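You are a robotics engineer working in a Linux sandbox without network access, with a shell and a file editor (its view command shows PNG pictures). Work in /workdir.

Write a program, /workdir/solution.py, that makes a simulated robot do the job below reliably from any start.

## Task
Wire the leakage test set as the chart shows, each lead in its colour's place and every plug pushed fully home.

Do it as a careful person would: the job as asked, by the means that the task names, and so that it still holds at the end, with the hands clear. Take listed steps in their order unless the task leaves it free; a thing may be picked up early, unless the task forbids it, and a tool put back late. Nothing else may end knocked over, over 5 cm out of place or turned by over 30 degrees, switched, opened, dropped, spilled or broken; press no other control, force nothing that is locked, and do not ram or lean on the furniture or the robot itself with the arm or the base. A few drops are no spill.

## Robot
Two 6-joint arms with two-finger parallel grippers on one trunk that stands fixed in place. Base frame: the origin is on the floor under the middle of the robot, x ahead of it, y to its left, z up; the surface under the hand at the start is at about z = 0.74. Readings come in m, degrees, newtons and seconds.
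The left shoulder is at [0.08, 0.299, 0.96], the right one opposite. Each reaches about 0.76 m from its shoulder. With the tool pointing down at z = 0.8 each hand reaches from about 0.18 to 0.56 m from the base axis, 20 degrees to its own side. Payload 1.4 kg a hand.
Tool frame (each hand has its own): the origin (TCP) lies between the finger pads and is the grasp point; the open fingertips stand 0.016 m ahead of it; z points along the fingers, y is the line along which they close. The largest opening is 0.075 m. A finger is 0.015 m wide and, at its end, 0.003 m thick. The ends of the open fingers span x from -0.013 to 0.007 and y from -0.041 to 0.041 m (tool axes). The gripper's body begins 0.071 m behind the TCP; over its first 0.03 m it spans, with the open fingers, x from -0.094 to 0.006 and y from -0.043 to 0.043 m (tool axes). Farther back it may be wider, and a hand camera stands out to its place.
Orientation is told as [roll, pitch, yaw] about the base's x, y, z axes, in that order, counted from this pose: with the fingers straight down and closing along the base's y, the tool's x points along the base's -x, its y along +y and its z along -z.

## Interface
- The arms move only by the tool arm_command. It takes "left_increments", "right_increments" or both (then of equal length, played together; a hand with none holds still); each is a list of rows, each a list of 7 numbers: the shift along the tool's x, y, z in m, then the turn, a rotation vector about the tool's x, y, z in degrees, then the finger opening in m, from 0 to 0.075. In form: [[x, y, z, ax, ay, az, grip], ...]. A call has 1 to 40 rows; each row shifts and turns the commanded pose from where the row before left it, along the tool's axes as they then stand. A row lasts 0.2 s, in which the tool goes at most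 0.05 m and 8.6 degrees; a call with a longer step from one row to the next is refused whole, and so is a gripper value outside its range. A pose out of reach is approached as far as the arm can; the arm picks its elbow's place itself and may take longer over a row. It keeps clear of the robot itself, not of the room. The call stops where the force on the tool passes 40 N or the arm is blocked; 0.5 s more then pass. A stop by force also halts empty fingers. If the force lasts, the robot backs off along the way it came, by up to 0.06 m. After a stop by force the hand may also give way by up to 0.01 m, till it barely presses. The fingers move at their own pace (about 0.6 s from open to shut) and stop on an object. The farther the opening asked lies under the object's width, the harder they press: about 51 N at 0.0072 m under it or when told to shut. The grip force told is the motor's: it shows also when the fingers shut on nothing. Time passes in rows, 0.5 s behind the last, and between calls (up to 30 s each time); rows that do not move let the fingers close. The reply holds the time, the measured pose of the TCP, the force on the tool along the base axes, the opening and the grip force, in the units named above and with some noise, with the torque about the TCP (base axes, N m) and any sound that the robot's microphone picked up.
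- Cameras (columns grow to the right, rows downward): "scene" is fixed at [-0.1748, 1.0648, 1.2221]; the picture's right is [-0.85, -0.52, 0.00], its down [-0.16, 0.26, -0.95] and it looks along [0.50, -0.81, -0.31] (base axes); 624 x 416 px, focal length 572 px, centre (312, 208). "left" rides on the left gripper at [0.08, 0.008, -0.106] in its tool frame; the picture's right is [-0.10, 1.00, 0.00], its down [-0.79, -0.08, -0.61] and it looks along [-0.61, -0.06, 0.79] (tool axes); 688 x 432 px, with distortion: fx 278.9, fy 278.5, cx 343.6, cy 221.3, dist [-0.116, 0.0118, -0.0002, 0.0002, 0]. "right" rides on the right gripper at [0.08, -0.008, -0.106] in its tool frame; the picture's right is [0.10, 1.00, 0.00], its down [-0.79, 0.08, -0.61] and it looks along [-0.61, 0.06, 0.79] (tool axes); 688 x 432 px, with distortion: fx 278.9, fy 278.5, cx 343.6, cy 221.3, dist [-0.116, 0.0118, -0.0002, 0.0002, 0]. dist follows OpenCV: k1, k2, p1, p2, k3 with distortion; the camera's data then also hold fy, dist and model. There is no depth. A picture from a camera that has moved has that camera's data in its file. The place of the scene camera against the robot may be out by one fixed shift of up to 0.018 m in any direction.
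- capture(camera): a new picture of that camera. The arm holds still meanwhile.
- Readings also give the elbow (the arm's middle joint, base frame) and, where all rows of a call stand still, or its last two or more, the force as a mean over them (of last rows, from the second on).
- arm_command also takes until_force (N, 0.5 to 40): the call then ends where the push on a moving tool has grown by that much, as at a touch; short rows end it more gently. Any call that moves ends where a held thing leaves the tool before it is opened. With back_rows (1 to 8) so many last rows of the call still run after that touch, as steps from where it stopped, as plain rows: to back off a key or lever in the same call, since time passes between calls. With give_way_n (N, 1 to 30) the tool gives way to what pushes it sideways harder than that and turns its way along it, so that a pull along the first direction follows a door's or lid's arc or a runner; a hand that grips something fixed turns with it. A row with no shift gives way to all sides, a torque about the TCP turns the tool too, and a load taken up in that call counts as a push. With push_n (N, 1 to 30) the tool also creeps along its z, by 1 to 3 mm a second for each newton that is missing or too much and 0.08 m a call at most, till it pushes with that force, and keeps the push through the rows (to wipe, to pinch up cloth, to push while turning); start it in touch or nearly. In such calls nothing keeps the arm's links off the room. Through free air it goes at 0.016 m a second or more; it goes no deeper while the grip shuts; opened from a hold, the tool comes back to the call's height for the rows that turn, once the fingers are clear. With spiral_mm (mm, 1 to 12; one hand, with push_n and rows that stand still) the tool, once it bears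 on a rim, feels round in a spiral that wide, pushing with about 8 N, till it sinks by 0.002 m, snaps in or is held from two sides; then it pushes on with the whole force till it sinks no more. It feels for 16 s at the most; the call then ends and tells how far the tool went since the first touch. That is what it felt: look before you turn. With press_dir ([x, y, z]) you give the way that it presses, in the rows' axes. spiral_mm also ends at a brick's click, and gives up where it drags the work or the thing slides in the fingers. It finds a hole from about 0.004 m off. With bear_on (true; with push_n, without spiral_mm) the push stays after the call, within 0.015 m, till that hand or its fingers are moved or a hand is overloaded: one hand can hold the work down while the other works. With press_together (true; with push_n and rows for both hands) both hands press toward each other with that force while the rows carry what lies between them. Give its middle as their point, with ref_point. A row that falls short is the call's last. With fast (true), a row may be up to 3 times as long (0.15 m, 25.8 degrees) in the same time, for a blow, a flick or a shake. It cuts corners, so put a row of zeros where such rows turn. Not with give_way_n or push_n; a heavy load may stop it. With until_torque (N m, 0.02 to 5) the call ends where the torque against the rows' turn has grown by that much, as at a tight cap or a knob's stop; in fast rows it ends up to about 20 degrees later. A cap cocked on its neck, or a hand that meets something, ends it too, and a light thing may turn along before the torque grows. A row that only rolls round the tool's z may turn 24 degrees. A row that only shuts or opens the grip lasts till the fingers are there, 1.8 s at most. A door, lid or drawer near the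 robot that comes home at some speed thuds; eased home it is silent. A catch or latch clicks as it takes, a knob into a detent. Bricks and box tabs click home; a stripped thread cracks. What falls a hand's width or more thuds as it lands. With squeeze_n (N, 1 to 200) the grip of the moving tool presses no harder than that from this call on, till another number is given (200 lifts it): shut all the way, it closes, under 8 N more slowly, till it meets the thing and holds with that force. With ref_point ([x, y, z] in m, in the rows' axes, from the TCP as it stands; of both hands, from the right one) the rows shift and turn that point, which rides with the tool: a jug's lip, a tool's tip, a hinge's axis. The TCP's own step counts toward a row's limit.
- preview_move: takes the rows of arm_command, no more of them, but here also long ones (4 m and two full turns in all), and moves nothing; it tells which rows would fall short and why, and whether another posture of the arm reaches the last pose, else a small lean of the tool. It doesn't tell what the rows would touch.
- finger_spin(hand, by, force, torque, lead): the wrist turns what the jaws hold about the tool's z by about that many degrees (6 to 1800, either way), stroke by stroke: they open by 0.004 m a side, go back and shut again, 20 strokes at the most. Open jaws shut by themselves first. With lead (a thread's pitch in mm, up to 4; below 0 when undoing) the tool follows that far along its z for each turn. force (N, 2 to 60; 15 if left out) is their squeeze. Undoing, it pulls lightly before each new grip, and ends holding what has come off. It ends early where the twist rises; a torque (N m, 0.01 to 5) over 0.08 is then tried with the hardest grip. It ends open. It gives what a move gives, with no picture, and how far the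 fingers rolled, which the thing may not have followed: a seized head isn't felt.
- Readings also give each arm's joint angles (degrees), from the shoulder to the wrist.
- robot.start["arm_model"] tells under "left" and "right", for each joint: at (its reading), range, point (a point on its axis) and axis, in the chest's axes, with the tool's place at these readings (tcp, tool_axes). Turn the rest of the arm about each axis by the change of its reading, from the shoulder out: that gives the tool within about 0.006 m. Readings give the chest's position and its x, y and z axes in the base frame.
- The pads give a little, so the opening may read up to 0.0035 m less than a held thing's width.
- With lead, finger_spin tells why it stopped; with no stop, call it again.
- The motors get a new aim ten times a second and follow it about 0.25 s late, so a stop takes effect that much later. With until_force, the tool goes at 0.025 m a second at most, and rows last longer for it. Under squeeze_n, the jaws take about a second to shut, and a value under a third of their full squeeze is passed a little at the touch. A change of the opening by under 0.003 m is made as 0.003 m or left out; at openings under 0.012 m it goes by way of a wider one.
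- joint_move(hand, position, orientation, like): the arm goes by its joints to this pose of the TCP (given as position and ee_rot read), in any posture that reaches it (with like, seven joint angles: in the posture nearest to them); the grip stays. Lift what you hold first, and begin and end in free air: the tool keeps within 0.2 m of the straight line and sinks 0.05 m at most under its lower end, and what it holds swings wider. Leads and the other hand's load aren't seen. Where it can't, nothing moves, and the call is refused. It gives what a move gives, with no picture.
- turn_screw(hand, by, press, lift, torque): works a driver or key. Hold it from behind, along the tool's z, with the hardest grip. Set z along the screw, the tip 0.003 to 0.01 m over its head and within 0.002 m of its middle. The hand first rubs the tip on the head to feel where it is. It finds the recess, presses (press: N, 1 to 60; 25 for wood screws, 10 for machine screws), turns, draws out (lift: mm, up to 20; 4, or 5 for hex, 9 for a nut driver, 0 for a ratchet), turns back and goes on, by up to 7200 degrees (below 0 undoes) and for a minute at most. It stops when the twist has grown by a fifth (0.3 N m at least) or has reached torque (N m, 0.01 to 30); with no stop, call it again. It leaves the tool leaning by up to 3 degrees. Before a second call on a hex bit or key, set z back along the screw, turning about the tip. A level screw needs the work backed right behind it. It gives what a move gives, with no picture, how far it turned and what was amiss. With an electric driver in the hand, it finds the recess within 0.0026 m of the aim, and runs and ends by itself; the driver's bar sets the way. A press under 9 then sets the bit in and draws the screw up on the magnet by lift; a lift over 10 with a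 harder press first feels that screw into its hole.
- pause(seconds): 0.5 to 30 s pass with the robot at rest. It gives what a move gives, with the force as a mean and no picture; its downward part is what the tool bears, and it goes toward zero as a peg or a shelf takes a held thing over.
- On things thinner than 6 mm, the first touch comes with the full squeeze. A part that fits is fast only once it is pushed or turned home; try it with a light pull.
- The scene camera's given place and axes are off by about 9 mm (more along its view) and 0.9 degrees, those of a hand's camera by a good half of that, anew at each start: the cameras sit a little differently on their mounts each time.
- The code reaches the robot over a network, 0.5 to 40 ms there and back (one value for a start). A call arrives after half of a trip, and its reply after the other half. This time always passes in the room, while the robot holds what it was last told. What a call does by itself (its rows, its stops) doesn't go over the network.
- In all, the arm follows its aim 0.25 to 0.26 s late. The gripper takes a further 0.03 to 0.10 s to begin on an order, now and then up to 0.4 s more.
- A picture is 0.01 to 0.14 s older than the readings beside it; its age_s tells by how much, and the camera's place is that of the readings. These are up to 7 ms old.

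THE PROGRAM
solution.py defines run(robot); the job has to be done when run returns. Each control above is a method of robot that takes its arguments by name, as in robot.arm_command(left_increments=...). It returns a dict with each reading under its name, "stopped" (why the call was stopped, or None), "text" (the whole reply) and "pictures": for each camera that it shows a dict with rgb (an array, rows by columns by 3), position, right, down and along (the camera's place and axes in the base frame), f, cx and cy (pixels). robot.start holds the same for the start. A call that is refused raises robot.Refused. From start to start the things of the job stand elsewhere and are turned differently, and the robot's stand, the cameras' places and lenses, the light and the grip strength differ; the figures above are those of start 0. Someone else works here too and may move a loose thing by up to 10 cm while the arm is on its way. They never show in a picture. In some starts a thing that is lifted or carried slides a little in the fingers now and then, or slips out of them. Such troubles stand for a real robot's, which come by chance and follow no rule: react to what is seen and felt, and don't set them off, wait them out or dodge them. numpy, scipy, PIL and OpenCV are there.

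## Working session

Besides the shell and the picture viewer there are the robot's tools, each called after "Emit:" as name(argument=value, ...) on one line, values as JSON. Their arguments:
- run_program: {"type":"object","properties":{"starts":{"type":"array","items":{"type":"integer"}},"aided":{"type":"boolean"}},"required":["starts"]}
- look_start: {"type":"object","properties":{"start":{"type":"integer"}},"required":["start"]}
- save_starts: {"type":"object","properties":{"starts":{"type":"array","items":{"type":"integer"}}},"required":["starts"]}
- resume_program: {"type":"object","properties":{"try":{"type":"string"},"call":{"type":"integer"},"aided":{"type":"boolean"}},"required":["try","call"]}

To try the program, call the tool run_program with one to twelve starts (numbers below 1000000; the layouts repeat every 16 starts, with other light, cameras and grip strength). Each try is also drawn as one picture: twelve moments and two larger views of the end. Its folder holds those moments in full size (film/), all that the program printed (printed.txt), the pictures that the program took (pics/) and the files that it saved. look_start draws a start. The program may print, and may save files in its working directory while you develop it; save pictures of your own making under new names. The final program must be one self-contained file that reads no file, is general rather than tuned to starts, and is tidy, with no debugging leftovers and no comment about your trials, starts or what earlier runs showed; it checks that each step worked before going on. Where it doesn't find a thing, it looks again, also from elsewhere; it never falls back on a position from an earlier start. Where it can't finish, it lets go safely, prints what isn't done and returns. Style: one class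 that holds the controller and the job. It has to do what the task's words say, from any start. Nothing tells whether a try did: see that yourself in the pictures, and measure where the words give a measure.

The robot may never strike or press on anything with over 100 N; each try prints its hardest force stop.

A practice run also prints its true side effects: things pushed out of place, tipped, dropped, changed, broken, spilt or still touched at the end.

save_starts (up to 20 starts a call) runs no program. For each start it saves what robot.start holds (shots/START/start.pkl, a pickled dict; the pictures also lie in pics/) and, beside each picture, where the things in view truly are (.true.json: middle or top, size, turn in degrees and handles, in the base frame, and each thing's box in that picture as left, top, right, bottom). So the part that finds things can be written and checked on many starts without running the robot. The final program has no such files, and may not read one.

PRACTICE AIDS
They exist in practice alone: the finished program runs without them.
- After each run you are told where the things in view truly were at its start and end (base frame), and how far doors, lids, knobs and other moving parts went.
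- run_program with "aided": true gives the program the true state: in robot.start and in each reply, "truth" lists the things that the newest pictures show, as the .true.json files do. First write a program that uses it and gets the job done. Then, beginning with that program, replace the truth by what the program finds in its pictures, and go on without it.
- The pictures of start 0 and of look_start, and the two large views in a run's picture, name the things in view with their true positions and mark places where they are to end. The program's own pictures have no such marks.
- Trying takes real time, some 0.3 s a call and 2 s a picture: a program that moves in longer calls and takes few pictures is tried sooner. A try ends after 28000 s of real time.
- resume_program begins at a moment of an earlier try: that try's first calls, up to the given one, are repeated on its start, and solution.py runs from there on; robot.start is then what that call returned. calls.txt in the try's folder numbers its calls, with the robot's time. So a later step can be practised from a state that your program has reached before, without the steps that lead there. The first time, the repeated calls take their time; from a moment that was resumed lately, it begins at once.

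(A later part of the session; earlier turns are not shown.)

```bash
cd /workdir; cat src/2_see.py
```

```text
    # ---------------------------------------------------------------- pictures and outlines

    def snap(self, hand):
        """A picture of this hand's camera, with the camera's pose as the readings give it."""
        lens = self.robot.capture(camera=hand)["pictures"][hand]
        view = SimpleNamespace(hand=hand, lens=lens, read=self.camera_reading(lens),
                               rgb=cv2.GaussianBlur(np.asarray(lens["rgb"], np.float32), (0, 0), 0.6),
                               posture=self.posture(hand, self.joint_reading(hand)),
                               gap=self.reading[hand + "_finger_gap"], maps={})
        self.predict(view)
        return view

    def look(self, hand):
        """A picture whose camera pose is trued on the instruments, as far as they show."""
        view = self.snap(hand)
        self.fit_panels(view, np.r_[[0.0015] * 3, [0.005] * 3], (4, 3, 2))
        return view

    def predict(self, view):
        before, after = self.corrections(view.hand, view.posture)
        view.pose = before @ view.read @ after

    def hand_in(self, view):
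        return view.pose @ self.fingertips[view.hand]

    @staticmethod
    def project(lens, points):
        """Pixels of points in the camera's frame; those outside the lens's field land far off."""
        depth = np.maximum(points[..., 2], 1e-3)
        x, y = points[..., 0] / depth, points[..., 1] / depth
        k1, k2, p1, p2, k3 = lens["dist"]
        r2 = x * x + y * y
        inner = np.minimum(r2, 4.0)
        gain = 1 + inner * (k1 + inner * (k2 + inner * k3))
        u = lens["f"] * (x * gain + 2 * p1 * x * y + p2 * (r2 + 2 * x * x)) + lens["cx"]
        v = lens["fy"] * (y * gain + p1 * (r2 + 2 * y * y) + 2 * p2 * x * y) + lens["cy"]
        return np.clip(np.stack([u, v], -1), -5000, 5000)

    @staticmethod
    def rays(lens, pixels):
        """Unit directions of pixels in the camera's frame."""
        matrix = np.array([[lens["f"], 0, lens["cx"]], [0, lens["fy"], lens["cy"]], [0, 0, 1]])
        flat = cv2.undistortPointsIter(np.array(pixels, float).reshape(-1, 1, 2), matrix, np.array(lens["dist"], float),
                                       None, None, (cv2.TERM_CRITERIA_COUNT, 30, 0)).reshape(-1, 2)
        return unit(np.c_[flat, np.ones(len(flat))])

    def pixels(self, view, points):
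        return self.project(view.lens, apply(inverse(view.pose), points))

    def cover(self, view, mask, points):
        """Mark in the mask what the hull of these points (camera frame) hides."""
        hull = cv2.convexHull(np.round(self.project(view.lens, points) * 8).astype(np.int32))
        cv2.fillConvexPoly(mask, hull, 1, shift=3)

    def clear_mask(self, view):
        """1 where neither the gripper nor a plugged plug hides the bench or the instruments."""
        if "clear" not in view.maps:
            mask = np.zeros(view.rgb.shape[:2], np.float32)
            for side in (-1, 1):
                corners = (FINGER + [0, view.gap / 2, 0]) * [1, side, 1]
                self.cover(view, mask, apply(self.fingertips[view.hand], corners))
            self.cover(view, mask, apply(self.fingertips[view.hand], GRIPPER))
            plug = lattice((-1, 1), (-1, 1), (-1, 1)) * BODY
            for socket in self.plugged:
                self.cover(view, mask, apply(inverse(view.pose) @ self.seat(socket), plug))
            mask[[0, -1]] = mask[:, [0, -1]] = 1
            view.maps["clear"] = 1 - cv2.dilate(mask, np.ones((5, 5)))
        return view.maps["clear"]

    @staticmethod
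    def find_edges(image, pixels, normals, reach):
        """Distance along each normal to the nearby place where the image falls off, and that fall."""
        steps = np.arange(-reach - 1, reach + 1.01, 0.5)
        beside = np.array([-1.0, 0.0, 1.0])[:, None, None] * (normals[:, ::-1] * [1, -1])
        places = pixels[:, None] + steps[:, None] * normals[:, None] + beside[:, :, None]
        profile = sample(image, places).mean(0).reshape(len(pixels), len(steps), -1)
        change, steps = profile[:, :-2] - profile[:, 2:], steps[1:-1]
        fall = np.sqrt((change ** 2).mean(2)) * np.where(change.sum(2) > 0, 1, 0.3)
        peaks = (fall[:, 1:-1] >= fall[:, :-2]) & (fall[:, 1:-1] > fall[:, 2:])
        best = (peaks * fall[:, 1:-1] * np.exp(-0.5 * (steps[1:-1] / reach) ** 2)).argmax(1) + 1
        index = np.arange(len(pixels))
        before, top, after = (fall[index, best + k] for k in (-1, 0, 1))
        fraction = np.clip((before - after) / np.minimum(before - 2 * top + after, -1e-6), -1, 1)
        return steps[best] + 0.25 * fraction, top * peaks[index, best - 1]

    def outline_in(self, lens, points, normals, tangents):
        """Pixels and outward picture normals of outline points (camera frame)."""
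        pixels = self.project(lens, points)
        along = self.project(lens, points + 1e-4 * tangents) - pixels
        outward = self.project(lens, points + 1e-4 * normals) - pixels
        across = unit(along[:, ::-1] * [1, -1] + 1e-9)
        return pixels, across * np.where((across * outward).sum(1) < 0, -1, 1)[:, None]

    def align(self, edges, placed, prior, spread, tolerance):
        """Move a thing's pose until its points lie on their edges, which are given for each picture as (lens,
        the pose's parent frame in the camera's, points, pixels, normals).  Returns the pose, the pixel misses
        and the information that the edges give."""
        def misses(step):
            moved = placed @ pose(step[:3], step[3:])
            return np.concatenate([((self.project(lens, apply(frame @ moved, points)) - targets) * normals).sum(1)
                                   for lens, frame, points, targets, normals in edges])

        miss, step = misses(np.zeros(6)), np.zeros(6)
        jacobian = np.array([(misses(nudge) - miss) / 1e-5 for nudge in 1e-5 * np.eye(6)]).T
        strayed = twist(inverse(prior) @ placed)
        for scale in np.r_[np.linspace(4 * tolerance, tolerance, 8), [tolerance] * 8]:
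            weighted = jacobian.T / (1 + ((miss + jacobian @ step) / scale) ** 2)
            information = weighted @ jacobian
            step = -np.linalg.solve(information + spread, weighted @ miss + spread @ strayed)
        return placed @ pose(step[:3], step[3:]), miss + jacobian @ step, information

    # ---------------------------------------------------------------- the instruments

    @staticmethod
    def seat(socket):
        """The pose of a plug that is fully home."""
        return pose((-BODY[0], SOCKET_Y[socket], SOCKET_Z))

    def panel_outline(self):
        """Points on the rims of the free sockets and the panels, with normals that leave the grey."""
        angles = np.arange(16) * np.pi / 8
        ring = np.c_[0 * angles, np.cos(angles), np.sin(angles)]
        parts = [([0, y, SOCKET_Z] + SOCKET_RADIUS * ring, -ring)
                 for socket, y in enumerate(SOCKET_Y) if socket not in self.plugged]
        for middle, half in PANELS:
            top = np.linspace([0, middle - 0.9 * half, PANEL_TOP], [0, middle + 0.9 * half, PANEL_TOP], 20)
            parts.append((top, np.tile([0.0, 0.0, 1.0], (20, 1))))
            for side in (-1.0, 1.0):
                edge = np.linspace([0, middle + side * half, 0.009], [0, middle + side * half, PANEL_TOP - 0.005], 14)
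                parts.append((edge, np.tile([0.0, side, 0.0], (14, 1))))
        return np.vstack([part[0] for part in parts]), np.vstack([part[1] for part in parts])

    def fit_panels(self, view, spread, reaches):
        """True the view's pose on the panels' edges; returns how many fit and their information."""
        points, normals = self.panel_outline()
        placed = prior = inverse(view.pose)
        lever = np.eye(6)
        lever[:3, 3:] = np.cross(np.eye(3), view.pose[:3, 3]).T
        stiffness = lever.T @ np.diag(spread ** -2) @ lever
        for reach in reaches:
            turn = placed[:3, :3].T
            pixels, across = self.outline_in(view.lens, apply(placed, points), normals @ turn,
                                             np.cross([1, 0, 0], normals) @ turn)
            offsets, falls = self.find_edges(view.rgb, pixels, across, reach)
            found = (sample(self.clear_mask(view), pixels) > 0.99) & (falls > 0.04 * sample(view.rgb, pixels).mean(1) + 0.5)
            if found.sum() < 40:
                return 0, None
            targets = pixels + offsets[:, None] * across
            edges = [(view.lens, pose(), points[found], targets[found], across[found])]
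            placed, miss, information = self.align(edges, placed, prior, stiffness, reach / 5)
        view.pose = inverse(placed)
        return (np.abs(miss) < 0.5).sum(), information

    def sighting(self, view, information):
        """What a view tells about the arm's errors, allowing for the play of the joints."""
        lever = np.eye(6)
        lever[:3, 3:] = -np.cross(np.eye(3), view.pose[:3, 3]).T
        play = lever @ np.diag(np.r_[[0.0007] * 3, [0.0025] * 3] ** 2) @ lever.T
        covariance = np.linalg.inv(information + np.eye(6)) + play
        return SimpleNamespace(hand=view.hand, posture=view.posture, read=view.read, inverse=inverse(view.pose),
                               weight=np.linalg.inv(np.linalg.cholesky(covariance)))

    @staticmethod
    def dark_discs(view):
        """Pixels and contrast of dark discs on a lighter ground."""
        grey = np.log(view.rgb.mean(2) + 8)
        best = np.zeros_like(grey)
        for radius, flatness in itertools.product((4, 5, 6.3, 8, 10, 12.5), (0.7, 1.0)):
            smooth = cv2.GaussianBlur(grey, (0, 0), 0.2 * radius)
            contrast = []
            for angle in np.arange(8) * np.pi / 4:
                dx, dy = radius * np.cos(angle), radius * flatness * np.sin(angle)
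                outer, inner = (cv2.warpAffine(smooth, np.float32([[1, 0, k * dx], [0, 1, k * dy]]), grey.shape[::-1],
                                               borderMode=cv2.BORDER_REPLICATE) for k in (1.4, 0.6))
                contrast.append(outer - inner)
            best = np.maximum(best, (np.min(contrast, 0) + np.mean(contrast, 0) - np.std(contrast, 0)) / 2)
        rows, columns = np.nonzero((best == cv2.dilate(best, np.ones((9, 9)))) & (best > 0.15))
        order = np.argsort(-best[rows, columns])[:40]
        return np.c_[columns, rows][order].astype(float), best[rows, columns][order]

    def find_sockets(self, view):
        """Match the row of sockets with no idea of its place; returns a sighting or None."""
        pixels, contrast = self.dark_discs(view)
        rays = self.rays(view.lens, pixels) @ view.read[:3, :3].T if len(pixels) else []
        worth, lines = np.minimum(2 * contrast, 1), set()
        for first, second in itertools.combinations(rays, 2):
            normal = unit(np.cross(first, second))
            if abs(normal[1]) < 0.5:
                lines.add(tuple(np.nonzero(np.abs(rays @ normal) * view.lens["f"] < 2)[0]))
        triples = SOCKET_Y[np.array(list(itertools.combinations(range(10), 3)))]
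        share = (triples[:, 0] - triples[:, 1]) / (triples[:, 0] - triples[:, 2])
        best_score, best = 0, None
        for line in sorted(lines, key=lambda members: -worth[list(members)].sum())[:4]:
            line = np.array(sorted(line, key=lambda index: -rays[index, 1]))
            for left, middle, right in itertools.combinations(rays[line], 3):
                parts = np.linalg.lstsq(np.c_[left, right], middle, rcond=None)[0]
                first = np.outer(parts[0] / (1 - share), left)
                span = first - np.outer(parts[1] / share, right)
                first *= ((triples[:, 0] - triples[:, 2]) / np.linalg.norm(span, axis=1))[:, None]
                span = unit(span)
                rows = first[:, None] + (SOCKET_Y - triples[:, :1])[..., None] * span[:, None]
                height = rows[:, :, 2].mean(1) + view.read[2, 3] - self.errors[2] - SOCKET_Z
                for row in rows[(span[:, 1] > 0.9) & (np.abs(span[:, 2]) < 0.17) & (np.abs(height) < 0.07)]:
                    miss = np.linalg.norm(np.cross(row[:, None], rays[line]), axis=2) / 0.003
                    score = (np.clip(1 - miss.min(1) ** 2, 0, 1) * worth[line[miss.argmin(1)]]).sum()
                    if score > best_score:
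                        best_score, best = score, (row, miss.min(1) < 1, line[miss.argmin(1)])
        if best is None or best[1].sum() < 8:
            return None
        row, matched, discs = best
        along = unit(row[0] - row[-1])
        ahead = unit(np.cross(along, [0, 0, 1]))
        bench = pose()
        bench[:3, :3] = np.c_[ahead, along, np.cross(ahead, along)]
        bench[:3, 3] = view.read[:3, 3] + row.mean(0) - bench[:3, :3] @ [0, SOCKET_Y.mean(), SOCKET_Z]
        points = np.repeat(np.c_[np.zeros(10), SOCKET_Y, np.full(10, SOCKET_Z)][matched], 2, 0)
        placed = inverse(view.read) @ bench
        edges = [(view.lens, pose(), points, np.repeat(pixels[discs[matched]], 2, 0), np.tile(np.eye(2), (matched.sum(), 1)))]
        placed, _, information = self.align(edges, placed, placed, 100 * np.eye(6), 1.0)
        view.pose = inverse(placed)
        return self.sighting(view, information)

    def refit_views(self, views):
        """Calibrate on the panels' edges in these views; returns the views in which they fit."""
        for leans in (np.radians([-3, -1.5, 0, 1.5, 3]), [0.0]):
            sightings, good = [], []
            for view in views:
                self.predict(view)
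                start, fits = view.pose, []
                for lean in leans:
                    view.pose = self.turn_about(np.array([0, 1, 0]), np.array([0, 0, SOCKET_Z]), lean) @ start
                    fits.append(self.fit_panels(view, np.r_[[0.01] * 3, [0.03] * 3], (5, 3, 2, 2)) + (view.pose,))
                count, information, view.pose = max(fits, key=lambda fit: fit[0])
                if count > 110:
                    sightings.append(self.sighting(view, information))
                    good.append(view)
            if len(good) < 3:
                return []
            self.sightings = [old for old in self.sightings if old.hand != views[0].hand] + sightings
            self.calibrate()
        return good

    def find_fingertips(self, views):
        """Place the fingertips in the camera's frame, from pictures with the fingers open."""
        hand, lens = views[0].hand, views[0].lens
        grey = np.sort([view.rgb.mean(2) / np.median(view.rgb) for view in views], 0)[-2:].mean(0)
        nominal = inverse(self.mount[hand]) @ pose(FINGERTIPS)
        tips = []
        for side in (-1, 1):
            corner = self.project(lens, apply(nominal, [0, side * views[0].gap / 2, 0]))
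            grid = corner + np.stack(np.meshgrid(*[np.arange(-34, 34, 0.25)] * 2), -1)
            patch = sample(grey.astype(np.float32), grid)
            dark = patch < (np.percentile(patch, 4) + np.percentile(patch, 70)) / 2
            labels = cv2.connectedComponents(dark.astype(np.uint8))[1]
            finger = grid[labels == np.bincount(labels[-1], dark[-1]).argmax()]
            end = finger[finger[:, 1] < finger[:, 1].min() + 1.6]
            tips.append([end[:, 0].mean(), finger[:, 1].min()])
        rays = self.rays(lens, tips)
        across = nominal[:3, 1]
        depths = np.linalg.lstsq(np.c_[-rays[0], rays[1]], across * (views[0].gap + 0.0022), rcond=None)[0]
        found = nominal.copy()
        found[:3, 3] = depths @ rays / 2
        if np.linalg.norm(found[:3, 3] - nominal[:3, 3]) > 0.02:
            return False
        self.fingertips[hand] = found
        return True
```

```bash
cd /workdir; cat src/3_plug.py src/4_move.py
```

```text
    # ---------------------------------------------------------------- the plugs

    def note_bench_colour(self, views):
        grid = np.array(list(itertools.product(np.arange(-0.2, -0.02, 0.01), np.arange(-0.2, 0.2, 0.01), [0])))
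        colours = []
        for view in views:
            pixels = self.pixels(view, grid)
            colours.append(sample(view.rgb, pixels)[sample(self.clear_mask(view), pixels) > 0.99])
        self.bench_colour[views[0].hand] = np.median(np.vstack(colours), 0)

    def likeness(self, view, colour):
        """How much each pixel looks like the lead of this colour (0 to 1)."""
        if colour not in view.maps:
            bench = self.bench_colour[view.hand]
            logs = np.log((view.rgb + 5 * bench / bench.mean()) / bench)
            hue = np.stack([logs[..., 0] - logs[..., 1], logs[..., 2] - logs[..., 1]], -1)
            own = np.array(HUES[colour])
            share = hue @ own / (own @ own)
            if colour == "black":
                size = int(0.04 * view.lens["f"] / (view.pose[2, 3] + 0.05))
                lit = cv2.blur(cv2.morphologyEx(logs.min(2), cv2.MORPH_CLOSE, np.ones((size, size))), (size // 2,) * 2)
                grey = np.clip(cv2.GaussianBlur(share, (0, 0), 0.8), -0.3, 1)
                ground = cv2.blur(cv2.morphologyEx(grey, cv2.MORPH_OPEN, np.ones((size, size))), (3, 3))
                dark = ramp(np.minimum(lit - logs.max(2), 0.45) + 0.35 * grey, 0.3, 0.55)
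                result = np.maximum(dark, ramp(grey - np.maximum(ground, 0), 0.45, 0.7)) * self.open_to(view, colour)
            else:
                aside = np.abs(hue @ [own[1], -own[0]]) / np.linalg.norm(own)
                result = ramp(share, 0.25, 0.55) * ramp(aside - 0.4 * share * np.linalg.norm(own), 0.15, 0.0)
            view.maps[colour] = result.astype(np.float32)
        return view.maps[colour]

    def open_to(self, view, colour):
        """1 where no other brightly coloured lead may hide this one."""
        if (colour, "open") not in view.maps:
            others = np.max([self.likeness(view, other) for other in HUES if other not in (colour, "black")], 0)
            view.maps[colour, "open"] = 1 - cv2.dilate(cv2.GaussianBlur(others, (0, 0), 0.6), np.ones((3, 3)))
        return view.maps[colour, "open"]

    def contrast(self, view, colour):
        """A picture that is bright on this colour's plugs and, but for black, blind to shadows."""
        if (colour, "contrast") not in view.maps:
            bench = unit(self.bench_colour[view.hand])
            own = bench * np.exp([HUES[colour][0], 0, HUES[colour][1]])
            weights = -np.ones(3) / 3 if colour == "black" else unit(own - bench * (own @ bench))
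            view.maps[colour, "contrast"] = (view.rgb @ weights).astype(np.float32)
        return view.maps[colour, "contrast"]

    @staticmethod
    def plug_outline(eye):
        """Points and normals of a plug's outline seen from eye, and their part: 0 body, 1 relief, 2 pin."""
        core, parts = BODY - ROUNDING - RIM, []
        for axis, first, second in itertools.product(range(3), (-1, 1), (-1, 1)):
            i, j = (axis + 1) % 3, (axis + 2) % 3
            if (first * eye[i] > core[i]) != (second * eye[j] > core[j]):
                edge = np.zeros((12 if axis == 0 else 7, 3))
                edge[:, i], edge[:, j] = first * core[i], second * core[j]
                edge[:, axis] = np.linspace(-0.9, 0.9, len(edge)) * core[axis]
                normal = unit(np.cross(np.eye(3)[axis], eye - edge[0]))
                normal *= np.sign(normal[i] * first + normal[j] * second)
                parts.append((edge + ROUNDING * normal, normal, 0))
        side = unit(np.cross([1, 0, 0], eye))
        for angle in np.radians(np.arange(15, 360, 15)):
            normal = np.cos(angle) * side + np.sin(angle) * unit(np.cross(eye, side))
            if abs(np.sin(2 * angle)) > 0.1:
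                parts.append(([core * np.sign(normal) + ROUNDING * normal], normal, 0))
        share = np.linspace(0.15, 0.85, 6)[:, None]
        for normal in (side, -side):
            radii = RELIEF_RADII[0] + share * (RELIEF_RADII[1] - RELIEF_RADII[0])
            parts.append(((-BODY[0] + share * (RELIEF_END + BODY[0])) * [1, 0, 0] + radii * normal, normal, 1))
            parts.append(((BODY[0] + share * (PIN_TIP - BODY[0])) * [1, 0, 0] + PIN_RADIUS * normal, normal, 2))
        points = np.vstack([part[0] for part in parts])
        normals = np.vstack([np.tile(part[1], (len(part[0]), 1)) for part in parts])
        kinds = np.concatenate([np.full(len(part[0]), part[2]) for part in parts])
        sight = eye - points + 1e-9
        ends = np.sort([(sign * (BODY + 0.0005) - points) / sight for sign in (-1, 1)], 0)
        behind_body = (kinds > 0) & (ends[0].max(1) < ends[1].min(1)) & (ends[1].min(1) > 0)
        crossed = (kinds == 0) & (np.abs(points @ side) < RELIEF_RADII[0] + 0.0004) & (points[:, 0] < 1e-4 - core[0])
        shown = ~behind_body & ~crossed
        return points[shown], normals[shown], kinds[shown]

    def plug_edges(self, view, colour, plug, reach, in_hand):
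        """The edges that a picture shows near a plug's outline, and how many of them should show."""
        frame = inverse(view.pose)
        points, normals, kinds = self.plug_outline(inverse(frame @ plug)[:3, 3])
        seen, outward = apply(frame @ plug, points), normals @ (frame @ plug)[:3, :3].T
        pixels, across = self.outline_in(view.lens, seen, outward, unit(np.cross(seen, outward)))
        offsets, falls = self.find_edges(self.contrast(view, colour), pixels, across, reach)
        targets = pixels + offsets[:, None] * across
        shown = (sample(self.open_to(view, colour), pixels) > 0.7) & (kinds < 2)
        shown &= in_hand or sample(self.clear_mask(view), pixels) > 0.7
        found = shown & (falls > 1.0) & (sample(self.likeness(view, colour), targets - 2 * across) > 0.25)
        return (view.lens, frame, points[found], targets[found], across[found]), max(shown.sum(), 0.6 * len(points))

    def fit_plug(self, views, colour, guess, spread, reaches=(4, 3, 2, 2), in_hand=False):
        """True a plug's pose on its outline; returns it with the share of the outline that fits."""
        plug = guess
        for reach in reaches:
            edges, counts = zip(*[self.plug_edges(view, colour, plug, reach, in_hand) for view in views])
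            if min(len(edge[2]) for edge in edges) < 12:
                return guess, 0.0
            plug, miss, _ = self.align(edges, plug, guess, np.diag(np.asarray(spread) ** -2), reach / 4)
        return plug, (np.abs(miss) < 1).sum() / sum(counts)

    def resting(self, views, colour, guess, reaches=(4, 3, 2, 2)):
        """How a plug rests, by two pictures: as guessed unless they show it raised, tipped or rolled."""
        starts = [guess @ pose((0, 0, rise), (roll, 0, 0)) for rise, roll in ((0, 0), (0.002, 0.5), (0.002, -0.5))]
        plug, share = max((self.fit_plug(views, colour, start, PROPPED, reaches) for start in starts), key=lambda fit: fit[1])
        propped = plug[2, 3] > BODY[2] + 0.0016 or abs(plug[2, 0]) > 0.06
        return plug if propped and share > 0.5 and plug[2, 3] > BODY[2] else guess

    def plug_match(self, view, colour, plug, shifts=np.zeros((1, 3))):
        """How well a plug's shape fits the colour at each shift of this pose, and how much of it shows."""
        points, normals, kinds = self.plug_outline(apply(inverse(plug), view.pose[:3, 3]))
        inside, outside = (points - 0.0022 * normals)[kinds == 0], (points + 0.0025 * normals)[kinds < 2]
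        ends = np.outer([-0.020, -0.024, -0.028, -0.032, 0.037, 0.040, 0.043, 0.046], [1, 0, 0])
        pixels = self.pixels(view, apply(plug, np.vstack([inside, ends, outside])) + shifts[:, None])
        shown = sample(self.clear_mask(view), pixels) * sample(self.open_to(view, colour), pixels)
        values = shown * sample(self.likeness(view, colour), pixels)
        body, tail, ahead, rim = ((values[:, part].sum(1) + 0.5) / (shown[:, part].sum(1) + 1)
                                  for part in np.split(np.arange(shown.shape[1]), len(inside) + np.array([0, 4, 8])))
        return 0.75 * (body - rim) + 0.25 * (tail - ahead), shown.mean(1)

    def cable_match(self, view, colour, plug):
        """How well a thin line of this colour runs on behind a plug, and how much of that way shows."""
        lengths = np.arange(1, 19) * 0.003
        bends = np.array(list(itertools.product(np.linspace(-0.4, 0.4, 9), np.linspace(-30, 30, 21))))
        angles = heading(plug) + bends[:, :1] + bends[:, 1:] * lengths
        along = np.stack([np.cos(angles), np.sin(angles), 0 * angles], -1)
        paths = apply(plug, [RELIEF_END, 0, 0]) - np.cumsum(0.003 * along, 1)
        paths[..., 2] = 0.003 + 0.004 * np.exp(-lengths / 0.02)
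        pixels = self.pixels(view, paths + np.array([0, -0.007, 0.007])[:, None, None, None] * np.cross([0, 0, 1], along))
        shown = sample(self.clear_mask(view) * self.open_to(view, colour), pixels[0])
        middle, left, right = sample(self.likeness(view, colour), pixels)
        ridge = (shown * (middle - np.maximum(left, right))).sum(1) / np.maximum(shown.sum(1), 8)
        return ridge.max(), shown[ridge.argmax()].mean()

    def plug_guesses(self, view, colour):
        """Poses at which plugs of one colour may lie, from one picture."""
        grid = np.stack(np.meshgrid(np.arange(-0.42, -0.004, 0.0015), np.arange(-0.48, 0.48, 0.0015), [0.008]), -1)[:, :, 0]
        top = sample(self.likeness(view, colour) * self.clear_mask(view), self.pixels(view, grid))
        thick = 0.9 * cv2.GaussianBlur(top, (0, 0), 3) + 0.1 * cv2.GaussianBlur(top, (0, 0), 6)
        peaks = (thick == cv2.dilate(thick, np.ones((11, 11)))) & (thick > 0.42)
        shifts = np.array(list(itertools.product(*[np.arange(-0.009, 0.0091, 0.003)] * 2, [0])))
        yaws, guesses = np.radians(np.arange(0, 360, 12)), []
        for x, y, _ in grid[peaks][np.argsort(-thick[peaks])][:14]:
            scores = np.array([self.plug_match(view, colour, lying(x, y, yaw), shifts)[0] for yaw in yaws])
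            for _ in range(3):
                turn, shift = np.unravel_index(scores.argmax(), scores.shape)
                if scores.max() > 0.35:
                    guess = pose(shifts[shift]) @ lying(x, y, yaws[turn])
                    for start in (guess, guess @ pose((-0.004, 0, 0), (0, 0, np.pi))):
                        guesses.append(self.fit_plug([view], colour, start, LYING)[0])
                alike = np.abs(np.sin(yaws - yaws[turn]))[:, None] < 0.7
                scores[alike & (np.abs((shifts - shifts[shift]) @ lying(0, 0, yaws[turn])[:3, 1]) < 0.008)] = 0
        return guesses

    def plug_score(self, views, colour, plug):
        """How surely a plug of this colour lies at this pose with its cable behind it (0 to 1)."""
        parts = []
        for matcher in (self.plug_match, self.cable_match):
            values, shown = np.array([np.ravel(matcher(view, colour, plug)) for view in views]).T
            parts.append(max(0, values @ shown ** 3 / max((shown ** 3).sum(), 0.4)))
        return ramp(parts[0], 0.3, 0.9) * (0.4 + 0.6 * parts[1])

    def find_plugs(self, views, colour):
        """The plugs of one colour that lie on the bench, the surest first."""
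        def rated(poses):
            return [SimpleNamespace(colour=colour, pose=plug, score=self.plug_score(views, colour, plug)) for plug in poses]

        flat = self.distinct(rated(guess for view in views for guess in self.plug_guesses(view, colour)), 0.05)[:6]
        return self.distinct(flat + rated(self.resting(views, colour, plug.pose) for plug in flat))

    @staticmethod
    def distinct(found, least=0.2):
        """The likely ones of these finds, the surest first, each plug once."""
        found = sorted(found, key=lambda plug: -plug.score)
        return [plug for index, plug in enumerate(found) if plug.score > least and all(
            np.linalg.norm(plug.pose[:3, 3] - other.pose[:3, 3]) > 0.012 for other in found[:index])]

    # ---------------------------------------------------------------- the chart

    def chart_colours(self, view):
        """The colours of the chart's ten socket dots from left to right, or None."""
        wall = np.stack(np.meshgrid([0.25], np.arange(0.4, -0.3, -0.001), np.arange(0.4, 0.0, -0.001)), -1)[:, 0]
        picture = sample(view.rgb, self.pixels(view, wall.transpose(1, 0, 2))) + 5
        shade = picture / cv2.GaussianBlur(cv2.morphologyEx(picture, cv2.MORPH_CLOSE, np.ones((21, 21))), (0, 0), 3)
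        ink = cv2.morphologyEx(1 - shade.min(2), cv2.MORPH_OPEN, cv2.getStructuringElement(cv2.MORPH_ELLIPSE, (7, 7)))
        blobs = cv2.GaussianBlur(ink, (0, 0), 2) - cv2.GaussianBlur(ink, (0, 0), 6)
        rows, columns = np.nonzero((blobs == cv2.dilate(blobs, np.ones((11, 11)))) & (blobs > 0.08))
        dots = np.c_[columns, rows][np.argsort(-blobs[rows, columns])[:150]].astype(float)
        even = (SOCKET_Y[0] - SOCKET_Y) / (SOCKET_Y[0] - SOCKET_Y[-1])
        slants = np.geomspace(0.64, 1 / 0.64, 13)[:, None]
        shares = (slants * even / (1 + (slants - 1) * even))[..., None]
        tints, readings = sample(cv2.GaussianBlur(shade, (0, 0), 1), dots), []
        names = [min(INKS, key=lambda name: np.linalg.norm(np.log(tint / INKS[name]))) for tint in tints]
        for first, last in itertools.permutations(dots, 2):
            span = last - first
            if not 120 < span[0] < 500 or abs(span[1]) > 0.25 * span[0]:
                continue
            misses = np.linalg.norm(((first + shares * span)[:, :, None] - dots) * [1, 3], axis=3) / span[0]
            misses = misses[misses.min(2).sum(1).argmin()]
            colours = [names[index] for index in misses.argmin(1)]
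            if misses.min(1).max() < 0.03 and all(colours.count(name) == 2 for name in INKS):
                readings.append((misses.min(1).sum(), colours))
        return min(readings)[1] if readings else None
    # ---------------------------------------------------------------- moving

    def rows_between(self, hand, here, aim, step):
        """Rows that take the commanded pose straight from one tool pose to another."""
        change = twist(inverse(here) @ aim)
        count = int(max(1, np.ceil(np.linalg.norm(change[:3]) / step), np.ceil(np.linalg.norm(change[3:]) / 0.12)))
        shifts = [pose(turn=-change[3:] * index / count)[:3, :3] @ change[:3] / count for index in range(count)]
        return [np.r_[shift, np.degrees(change[3:] / count), self.grip[hand]].tolist() for shift in shifts]

    def play(self, hand, rows, **options):
        """Play rows on one hand; returns why they were cut short, or None."""
        for first in range(0, len(rows), 40):
            self.reading = self.robot.arm_command(**{hand + "_increments": rows[first:first + 40]}, **options)
            if self.reading["stopped"] or OUT_OF_REACH in self.reading["text"]:
                return self.reading["stopped"] or OUT_OF_REACH
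        return None

    def still(self, hand, count=1):
        return [[0.0] * 6 + [self.grip[hand]]] * count

    def follow(self, hand, aims, step, **options):
        """Take the tool's reading through these poses, passing over those on the way that are out of
        reach; returns why it did not get to the last one, or None."""
        while True:
            starts = [self.tool_reading(hand)] + aims
            rows = [row for here, aim in zip(starts, aims) for row in self.rows_between(hand, here, aim, step)]
            stopped = self.play(hand, rows + self.still(hand), **options)
            if stopped != OUT_OF_REACH or len(aims) == 1:
                return stopped
            distances = [np.linalg.norm(aim[:3, 3] - self.reading[hand + "_position"]) for aim in aims[:-1]]
            aims = aims[np.argmin(distances) + 1:]

    def move(self, hand, *targets, step=0.03, **options):
        """Take the hand through these poses on the bench; returns why it was stopped, or None."""
        return self.follow(hand, [self.aim_for(hand, target)[0] for target in targets], step, **options)

    def settle(self, hand, target, tolerance):
        """Work off what the joints' friction leaves of the way to a pose; tolerance goes by the bench's axes."""
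        for _ in range(8):
            here = self.where(hand)
            miss = twist(inverse(here) @ target)
            if np.all(np.abs(here[:3, 3] - target[:3, 3]) < tolerance) and np.linalg.norm(miss[3:]) < 0.012:
                break
            if self.move(hand, here @ pose(0.7 * miss[:3], 0.5 * miss[3:])):
                break

    def set_grip(self, hand, opening, **options):
        self.grip[hand] = opening
        self.play(hand, self.still(hand, 2), **options)

    def park(self, hand):
        """Take a hand up and out to its own side."""
        here, rest = self.tool_reading(hand), hand_pose((0.28, 0.42 * SIDE[hand], 0.99), 0, 0)
        if self.follow(hand, [pose((0, 0, max(0, 0.9 - here[2, 3]))) @ here, rest], 0.04):
            self.reading = self.robot.joint_move(hand=hand, position=rest[:3, 3].tolist(), orientation=[0, 0, 0],
                                                 like=list(self.robot.start[hand + "_joint angles"]))

    def on_bench(self, target):
        """A pose in the base frame as a pose on the bench."""
        return inverse(pose(self.errors[:3], (0, 0, self.errors[3]))) @ target

    def survey(self, hand):
        """Look at the instruments from all over the working space and calibrate this hand."""
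        side, views = SIDE[hand], []
        self.set_grip(hand, OPEN)
        for x, y, z, yaw, tilt in ((0.30, 0.05, 0.98, 0, 32), (0.28, 0.15, 1.0, 0, 30), (0.28, -0.05, 1.0, 0, 30),
                                   (0.34, 0.1, 0.94, 0, 38), (0.26, 0.0, 0.92, 0, 30)):
            self.follow(hand, [hand_pose((x, side * y, z), yaw, tilt)], 0.04)
            views.append(self.snap(hand))
            sighting = self.find_sockets(views[-1])
            if sighting:
                break
        else:
            raise self.Stuck("the %s hand's camera does not find the sockets" % hand)
        self.sightings.append(sighting)
        self.calibrate()
        for x, y, z, yaw, tilt in ((-0.12, 0.00, 0.17, 0, 30), (-0.10, -0.08, 0.10, 15, 30), (-0.17, -0.03, 0.13, 0, 0),
                                   (-0.17, 0.08, 0.09, 30, 12), (-0.09, 0.16, 0.10, -20, 30), (-0.19, 0.12, 0.08, -35, 10),
                                   (-0.08, 0.06, 0.08, 0, 25), (-0.20, 0.03, 0.10, 0, 30)):
            target = hand_pose((x, side * y, z), side * yaw, tilt)
            if self.aim_for(hand, target)[1] > 3:
                self.move(hand, target, step=0.04)
                views.append(self.snap(hand))
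                sighting = self.find_sockets(views[-1])
                if sighting:
                    self.sightings.append(sighting)
                    self.calibrate()
        if not self.find_fingertips(views):
            raise self.Stuck("the %s hand's fingertips do not show" % hand)
        views = self.refit_views(views)
        if not views:
            raise self.Stuck("the %s hand's camera does not make out the panels" % hand)
        self.note_bench_colour(views)
        return views
```

```bash
cd /workdir; sed -n 1,310p src/5_job.py
```

```text
    # ---------------------------------------------------------------- finding the way

    def use(self, hand):
        """Make room for this hand."""
        if self.working != hand:
            self.park(self.working)
        self.working = hand

    def travel(self, hand, target, height=0.1, step=0.03, **options):
        """Go to a pose by way of a height at which the fingers pass over plugs and cables."""
        start = self.where(hand)
        way = [pose((0, 0, max(0, height - end[2, 3]))) @ end for end in (start, target)]
        if np.linalg.norm(twist(inverse(start) @ target)[3:]) > 2.2:
            way.insert(1, hand_pose((way[0][:3, 3] + way[1][:3, 3]) / 2, 0, TILT))
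        return self.move(hand, *way, target, step=step, **options)

    def shift(self, hand, *steps, **options):
        """Move the hand by these steps along the bench's axes, each counted from where it is now."""
        return self.move(hand, *[pose(step) @ self.where(hand) for step in steps], step=0.012, **options)

    def as_seen(self, view, target):
        """The pose to ask for so that the hand truly gets to the target, going by its last picture."""
        return self.where(view.hand) @ inverse(self.hand_in(view)) @ target

    def spare(self, hand, target):
        """The degrees that the joints have to spare at a pose and a little beyond and above it."""
        return min(self.aim_for(hand, pose(shift) @ target)[1] for shift in ((0.012, 0, 0), (0, 0, 0.06)))

    def clearance(self, target, gap):
        """How far a hand at this pose stays from the instruments, the plugs in them and the robot's stand."""
        camera = lattice((0.05, 0.1), (-0.032, 0.032), (-0.15, -0.1))
        parts = [GRIPPER, camera] + [(FINGER + [0, gap / 2, 0]) * [1, side, 1] for side in (-1, 1)]
        points = apply(target, np.vstack([np.linspace(first, second, 12) for part in parts
                                          for first, second in itertools.combinations(part, 2)]))
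        boxes = [((0, -0.236, -1), (0.2, 0.236, 0.075)), ((0.03, -0.236, -1), (0.2, -0.1, 0.11)),
                 ((-1, -1, -1), self.on_bench(pose(TRUNK))[:3, 3] + [0, 1, 0])]
        boxes += [((-0.038, SOCKET_Y[socket] - 0.007, -1), (0, SOCKET_Y[socket] + 0.007, 0.047)) for socket in self.plugged]
        return min(np.maximum(low - points, points - high).max(1).min() for low, high in boxes)

    def reaches(self, hand, target):
        return self.spare(hand, target) > 5 and self.clearance(target, 0.026) > 0.001

    def middle(self):
        """The y on the bench that lies straight ahead of the robot."""
        return self.on_bench(pose((0.4, 0, 0)))[1, 3]

    def overview(self, y, ahead=0.0):
        """Two pictures from above of the bench around this y."""
        hand = self.working
        if SIDE[hand] * (y - self.middle()) < -0.06:
            hand = HANDS[1 - HANDS.index(hand)]
        self.use(hand)
        self.grip[hand] = OPEN
        views = []
        for x, aside in ((-0.2, -0.035), (-0.13, 0.035)):
            self.travel(hand, hand_pose((x + ahead, y + aside, 0.15), 0, 3), step=0.04)
            views.append(self.look(hand))
        return views

    def clutter(self, views, points, but=None):
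        """How much the leads, but for one, cover these places (0 to 1)."""
        total = weight = 0
        for view in views:
            pixels = self.pixels(view, points)
            shown = sample(self.clear_mask(view), pixels)
            leads = np.max([self.likeness(view, colour) for colour in HUES if colour != but], 0)
            if but:
                leads = leads * (1 - cv2.dilate(self.likeness(view, but), np.ones((3, 3))))
            total, weight = total + shown * sample(leads, pixels), weight + shown
        return (total + 0.01) / (weight + 0.1)

    # ---------------------------------------------------------------- taking a plug and putting it down

    @staticmethod
    def hold_on(plug, turn=0, tilt=TILT):
        """The hand's pose on a resting plug, turned against it by some degrees, and the plug's pose in
        that hand once the fingers have squared it up."""
        pads = pose(apply(plug, [-0.007, 0, 0]), (0, 0, heading(plug) + np.radians(turn)))
        pads = pads @ pose(turn=(0, -np.arcsin(plug[2, 0]) * np.cos(np.radians(turn)), 0))
        grasp = pads @ hand_pose((-0.006, 0, -0.0025), 0, tilt)
        return grasp, inverse(grasp) @ pads @ pose(turn=(0, 0, np.pi * (abs(turn) > 90))) @ pose((0.007, 0, 0))

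    def holds_plug(self, hand):
        return abs(self.reading[hand + "_finger_gap"] - 2 * BODY[1] + 0.0008) < 0.002

    def rise_in_hand(self, view, held):
        """How far the plug has risen between the pads by the edges in the picture, or None if it has pivoted."""
        expected, logs = self.hand_in(view) @ held, np.log(view.rgb + 10)
        down, across = np.gradient(logs, axis=(0, 1))
        ridges = (2 * logs - np.roll(logs, 2, 0) - np.roll(logs, -2, 0)).mean(2)
        rises = np.arange(-0.012, 0.0061, 0.00025)
        rear_edge = np.linspace([-0.0154, -0.005, 0.0064], [-0.0154, 0.005, 0.0064], 7)

        def strength(image, points):
            values = sample(image, self.pixels(view, points + rises[:, None, None] * expected[:3, 2]))
            values = np.linalg.norm(values, axis=2) if values.ndim == 3 else values
            return (values / (np.abs(values) + 0.15)).mean(1)

        outline, whole = {}, {}
        for pivot in range(-48, 4, 3):
            plug = expected @ pose(turn=(0, np.radians(pivot), 0))
            points, normals, kinds = self.plug_outline(apply(inverse(plug), view.pose[:3, 3]))
            ends = [points[(kinds == 0) & (np.abs(normals[:, 1]) < 0.75) & (end * points[:, 0] > 0)] for end in (-1, 1)]
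            outline[pivot] = sum(strength(down, apply(plug, end)) for end in ends)
            outline[pivot] += 0.5 * strength(across, apply(plug, points[kinds == 1]))
            whole[pivot] = (outline[pivot] + strength(ridges, apply(plug, rear_edge))).max()
        print("   slide %.1f %.2f" % (rises[outline[0].argmax()] * 1e3 - 0.3, max(whole[p] for p in whole if p < -6) - max(whole[-3], whole[0], whole[3])))
        if max(whole[pivot] for pivot in whole if pivot < -6) > max(whole[-3], whole[0], whole[3]) + 0.3:
            return None
        return rises[outline[0].argmax()] - RIM

    def see_held(self, view, held):
        """The plug's pose in the hand as the picture shows it, or None if it has slid too far or is gone."""
        rise = self.rise_in_hand(view, held)
        if rise is None or abs(rise) > 0.005 or not self.holds_plug(view.hand):
            return None
        return held @ pose((0, 0, rise * (0.5 if abs(rise) < 0.002 else 1)))

    def held_alone(self, view, colour, held):
        """Whether the held plug is of this colour and no other cable runs over it between the fingers."""
        top, rear = (self.pixels(view, apply(self.hand_in(view) @ held, face)) for face in (
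            lattice(np.linspace(-0.011, 0.011, 9), np.linspace(-0.004, 0.004, 11), [BODY[2]]),
            lattice([-BODY[0]], (-0.0055, -0.004, 0.004, 0.0055), np.linspace(-0.005, 0.005, 5))))
        edges = np.linalg.norm(sample(np.dstack(np.gradient(np.log(view.rgb + 10), axis=(0, 1))), top), axis=1)
        own = colour == "black" or sample(self.likeness(view, colour), rear).mean() > 0.25
        print("   hidden %.2f %.2f %.2f" % (1 - sample(self.open_to(view, colour), top).mean(), (edges > 0.15).mean(), sample(self.likeness(view, colour), rear).mean() + (colour == "black")))
        return own and sample(self.open_to(view, colour), top).mean() > 0.85 and (edges > 0.15).mean() < 0.35

    def way_in(self, views, colour, grasp, tried):
        """Where the shut fingers can come down beside or on a plug without landing on another cable,
        as a shift from the grasp in its own level axes."""
        level = lying(*grasp[:2, 3], facing(grasp))
        column = lattice(np.linspace(-0.003, 0.013, 6), np.linspace(-0.007, 0.007, 8), (0.009, 0.018, 0.027))
        shifts = lattice((0, -0.016, 0.014), (0, -0.008, 0.008, -0.016, 0.016), [0])
        cost = self.clutter(views, apply(level, shifts[:, None] + column), colour).mean(1)
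        cost += 2 * np.linalg.norm(shifts, axis=1) + [0.3 * tried.count(index) for index in range(len(shifts))]
        print("   way", cost.round(2))
        tried.append(cost.argmin())
        return level[:3, :3] @ shifts[cost.argmin()]

    def close_look(self, hand, plug, turn, tilt):
        """Look at a plug from beside and from behind; returns the pictures and its pose, or None for that."""
        hover = pose((0, 0, 0.05)) @ self.hold_on(plug.pose, turn, tilt)[0]
        sides = [pose((0, 0, 0.03)) @ hover @ pose((0, aside, 0)) for aside in (-0.055, 0.055)]
        self.travel(hand, max(sides, key=lambda side: min(self.spare(hand, side), 15) + 1000 * min(self.clearance(side, 0.03), 0.015)))
        views = [self.look(hand)]
        self.move(hand, pose((0, 0, 0.02)) @ hover, hover)
        if np.linalg.norm((self.where(hand) - hover)[:3, 3]) > 0.02:
            raise self.Stuck("the %s hand does not get to a %s plug" % (hand, plug.colour))
        views.append(self.look(hand))
        flat, share = self.fit_plug(views[1:], plug.colour, lying(*plug.pose[:2, 3], heading(plug.pose)), LYING, (8, 5, 3, 2))
        self.note("flat", plug.colour, flat, share)
        poses = [self.resting(views, plug.colour, guess, (6, 4, 3, 2)) for guess in (flat, plug.pose)]
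        if poses[0] is flat and share > 0.7:
            poses = [flat]
        score, seen = max(((self.plug_score(views, plug.colour, seen), seen) for seen in poses), key=lambda pair: pair[0])
        self.note("hover", plug.colour, seen, score)
        return views, seen if score > 0.25 else None

    def pick(self, hand, plug, turn, tilt):
        """Shut the fingers on a plug; returns its pose in the hand, or None.  The fingers come down
        shut and open only just above the plug, so that they part any cables that hang over it."""
        self.use(hand)
        self.grip[hand] = opening = 0.024 + 0.0003 * min(abs(turn), 180 - abs(turn))
        views, seen = self.close_look(hand, plug, turn, tilt)
        if seen is None:
            self.mistaken.append(plug)
            return None
        plug.pose = seen
        grasp, held = self.hold_on(seen, turn, tilt)
        aside = self.way_in(views, plug.colour, grasp, self.ways_tried)
        grasp = self.as_seen(views[1], grasp)
        self.set_grip(hand, 0.0)
        above = pose((0, 0, 0.02)) @ grasp
        self.move(hand, pose(aside + [0, 0, 0.025]) @ above, pose(aside + [0, 0, 0.001]) @ above, step=0.008)
        if aside.any():
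            self.settle(hand, pose(aside) @ above, 0.002)
            self.move(hand, above, step=0.005)
        self.settle(hand, above, 0.0015)
        for narrower, aside in ((0, 0), (0.005, 0), (0, 0.0035), (0, -0.0035)):
            target = grasp @ pose((0, aside, 0))
            self.set_grip(hand, opening - narrower)
            if not self.move(hand, pose((0, 0, 0.001)) @ target, step=0.005, until_force=SNAG):
                self.settle(hand, target, 0.0013)
            if self.where(hand)[2, 3] < grasp[2, 3] + 0.005:
                break
            self.move(hand, above, step=0.005)
            self.settle(hand, above, 0.0015)
        self.set_grip(hand, 0.0)
        if self.reading[hand + "_finger_gap"] < 0.007:
            self.note("shut", plug.colour, seen, 0)
            self.let_go(hand)
            return None
        view = self.look(hand)
        off = twist(inverse(self.hand_in(view) @ held) @ self.hold_on(seen)[0] @ self.hold_on(seen)[1])
        held = held @ pose(np.clip(off[:3], -0.004, 0.004) * [1, 0, 1], off[3:] * [0, 1, 0])
        self.note("shut", plug.colour, self.hand_in(view) @ held, self.hand_in(view)[2, 3])
        return held

    def lift(self, hand, colour, held):
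        """Raise the plug a little; returns whether it comes freely and alone."""
        back = -0.01 * (self.where(hand) @ held)[:3, 0]
        if not self.holds_plug(hand) or self.shift(hand, back + [0, 0, 0.006], back + [0, 0, 0.04], until_force=SNAG):
            return False
        view = self.look(hand)
        self.note("lifted", colour, self.hand_in(view) @ held, 0)
        rise = self.rise_in_hand(view, held) if held[1, 1] > 0 else None
        return self.holds_plug(hand) and (rise is None or self.held_alone(view, colour, held @ pose((0, 0, rise))))

    def anchor(self, plug):
        """Where the other end of a plug's lead is."""
        ends = [self.seat(socket) for socket in self.sockets_of(plug.colour) if socket in self.plugged]
        return (ends + [twin.pose for twin in self.loose[plug.colour] if twin is not plug] + [plug.pose])[0][:2, 3]

    def carry(self, hand, held, goal, anchor):
        """Take the held plug to a pose in an arc as high as its lead allows, whose other end is at the
        anchor.  The cable thus comes out from under others and is laid over them.  Returns whether it got there."""
        start, end = self.where(hand), goal @ inverse(held)
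        swing = facing(end) - facing(start)
        way = []
        for share in np.linspace(0, 1, 7):
            step = pose(turn=(0, 0, share * swing)) @ start
            step[:3, 3] = start[:3, 3] + share * (end[:3, 3] - start[:3, 3])
            step[0, 3] = min(step[0, 3], -0.085)
            step[2, 3] = np.clip(np.sqrt(max(0, SLACK ** 2 - np.sum((step[:2, 3] - anchor) ** 2))), 0.075, 0.18)
            while step[2, 3] > 0.095 and self.aim_for(hand, step)[1] < 3:
                step[2, 3] -= 0.02
            way.append(step)
        stopped = self.move(hand, *way, pose((0, 0, 0.03)) @ end, end, step=0.02, until_force=SNAG)
        return not stopped and self.holds_plug(hand)

    def let_go(self, hand):
        """Open the fingers a little and raise them."""
        self.set_grip(hand, 0.024)
        self.shift(hand, (-0.002, 0, 0.015), (-0.008, 0, 0.06))

    def overhang(self, colours, places):
        """How far these places lie within the loops of such leads when plugged in (below 0: outside them)."""
        depths = [np.full(len(places), -1.0)]
        for colour in colours:
            left, right = SOCKET_Y[self.sockets_of(colour)]
            halves = [[(0, end), (-0.06, end)] + [(x, (left + right) / 2 + side * y) for x, y in LOOP]
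                      for end, side in ((left, 1), (right, -1))]
            loop = np.float32(halves[0] + halves[1][::-1])
            depths.append([cv2.pointPolygonTest(loop, (float(place[0]), float(place[1])), True) for place in places])
        return np.max(depths, 0)

    def covered(self, plugs, order):
        """Those of these plugs over which other leads come to hang if the leads are plugged in this order."""
        return [plug for plug in plugs if self.overhang(order[:order.index(plug.colour)], [plug.pose[:, 3]])[0] > -LOOP_ROOM]

    def free_spot(self, views, hand, held, plug, near, taker, but=None):
        """A pose for a plug on the bench near this place: clear of the leads (but for one) and of their loops,
        on its own side of its twin, turned as its cable comes, and in reach of this hand and of the taker."""
        anchor, front = self.anchor(plug), self.on_bench(pose(TRUNK))[0, 3] + 0.16
        spots = lattice(np.arange(max(front, -0.22), -0.065, 0.01), np.arange(-0.22, 0.241, 0.01))
        yaws = np.clip(3 * (spots[:, 1] - anchor[1]), -0.5, 0.5)
        patch = lattice(np.arange(-0.033, 0.037, 0.003), np.arange(-0.018, 0.019, 0.003), (-0.004, 0.018))
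        patches = np.array([apply(lying(*spot, yaw), patch) for spot, yaw in zip(spots, yaws)])
        hanging = set(self.order[:self.order.index(plug.colour)] + list(self.plugged.values())) - {plug.colour}
        cost = self.clutter(views, patches, but).mean(1) + 0.6 * np.linalg.norm(spots - near, axis=1)
        cost += 4 * np.maximum(0, self.overhang(hanging, spots) + 1.5 * LOOP_ROOM)
        cost += 10 * np.maximum(0, np.linalg.norm(spots - anchor, axis=1) + 0.02 - SLACK)
        cost += sum(10 * np.maximum(0, SIDE[arm] * (self.middle() - spots[:, 1]) - 0.21) for arm in (hand, taker))
        if len(self.loose[plug.colour]) > 1:
            cost += 6 * np.maximum(0, 0.03 - np.sign(plug.pose[1, 3] - anchor[1]) * (spots[:, 1] - anchor[1]))
        for turned in (False, True):
            for index in np.argsort(cost)[:80]:
                for share in (0.25, 0.5, 0.75, 1) if turned else (0, -0.8):
                    spot = lying(*spots[index], share * heading(plug.pose) if turned else (1 - share) * yaws[index])
                    if self.reaches(hand, spot @ inverse(held)) and (turned or self.reaches(taker, self.hold_on(spot)[0])):
                        return spot
        return lying(*plug.pose[:2, 3], heading(plug.pose))

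    def slide_to(self, hand, held, spot):
        """Slide the held plug to this pose on the bench, as far as its lead lets it come, and let go."""
        target = spot @ inverse(held)
        if not self.travel(hand, pose((0, 0, 0.002)) @ target, 0.008, 0.01, until_force=SNAG):
            self.settle(hand, target, (0.005, 0.005, 0.002))
        self.let_go(hand)

    def lay_down(self, hand, held, spot):
        """Put the held plug on the bench, from behind so that its cable trails it."""
        behind = pose((0, 0, 0.006)) @ spot @ pose((-0.025, 0, 0)) @ inverse(held)
        if self.travel(hand, behind, 0.06, 0.015, until_force=SNAG) not in (None, OUT_OF_REACH):
            here = self.where(hand)
            self.shift(hand, (min(0, -0.07 - here[0, 3]), 0, 0.01 - here[2, 3]), until_force=SNAG)
            self.let_go(hand)
        else:
            self.slide_to(hand, held, spot)

    # ---------------------------------------------------------------- plugging in

    def at_socket(self, socket):
        return self.seat(socket) @ inverse(self.hold_on(lying(0, 0))[1])

    def line_up(self, hand, socket, held, offset):
        """Bring the pin's tip just before its socket; returns the plug's pose in the hand and the gap that
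        is left, or None for both if the plug has slid too far."""
        target = pose(offset - [PIN_LENGTH + 0.004, 0, 0]) @ self.seat(socket)
        for tries in range(6):
            view = self.look(hand)
            seen = self.see_held(view, held)
            if seen is None:
                return None, None
            self.note("near", self.chart[socket], self.hand_in(view) @ seen, 0)
            miss = apply(self.hand_in(view) @ seen, [PIN_TIP, 0, 0]) - [0, SOCKET_Y[socket], SOCKET_Z] - offset
            if tries == 5 or tries and np.linalg.norm(miss[1:]) < 0.0009:
                return seen, -miss[0]
```

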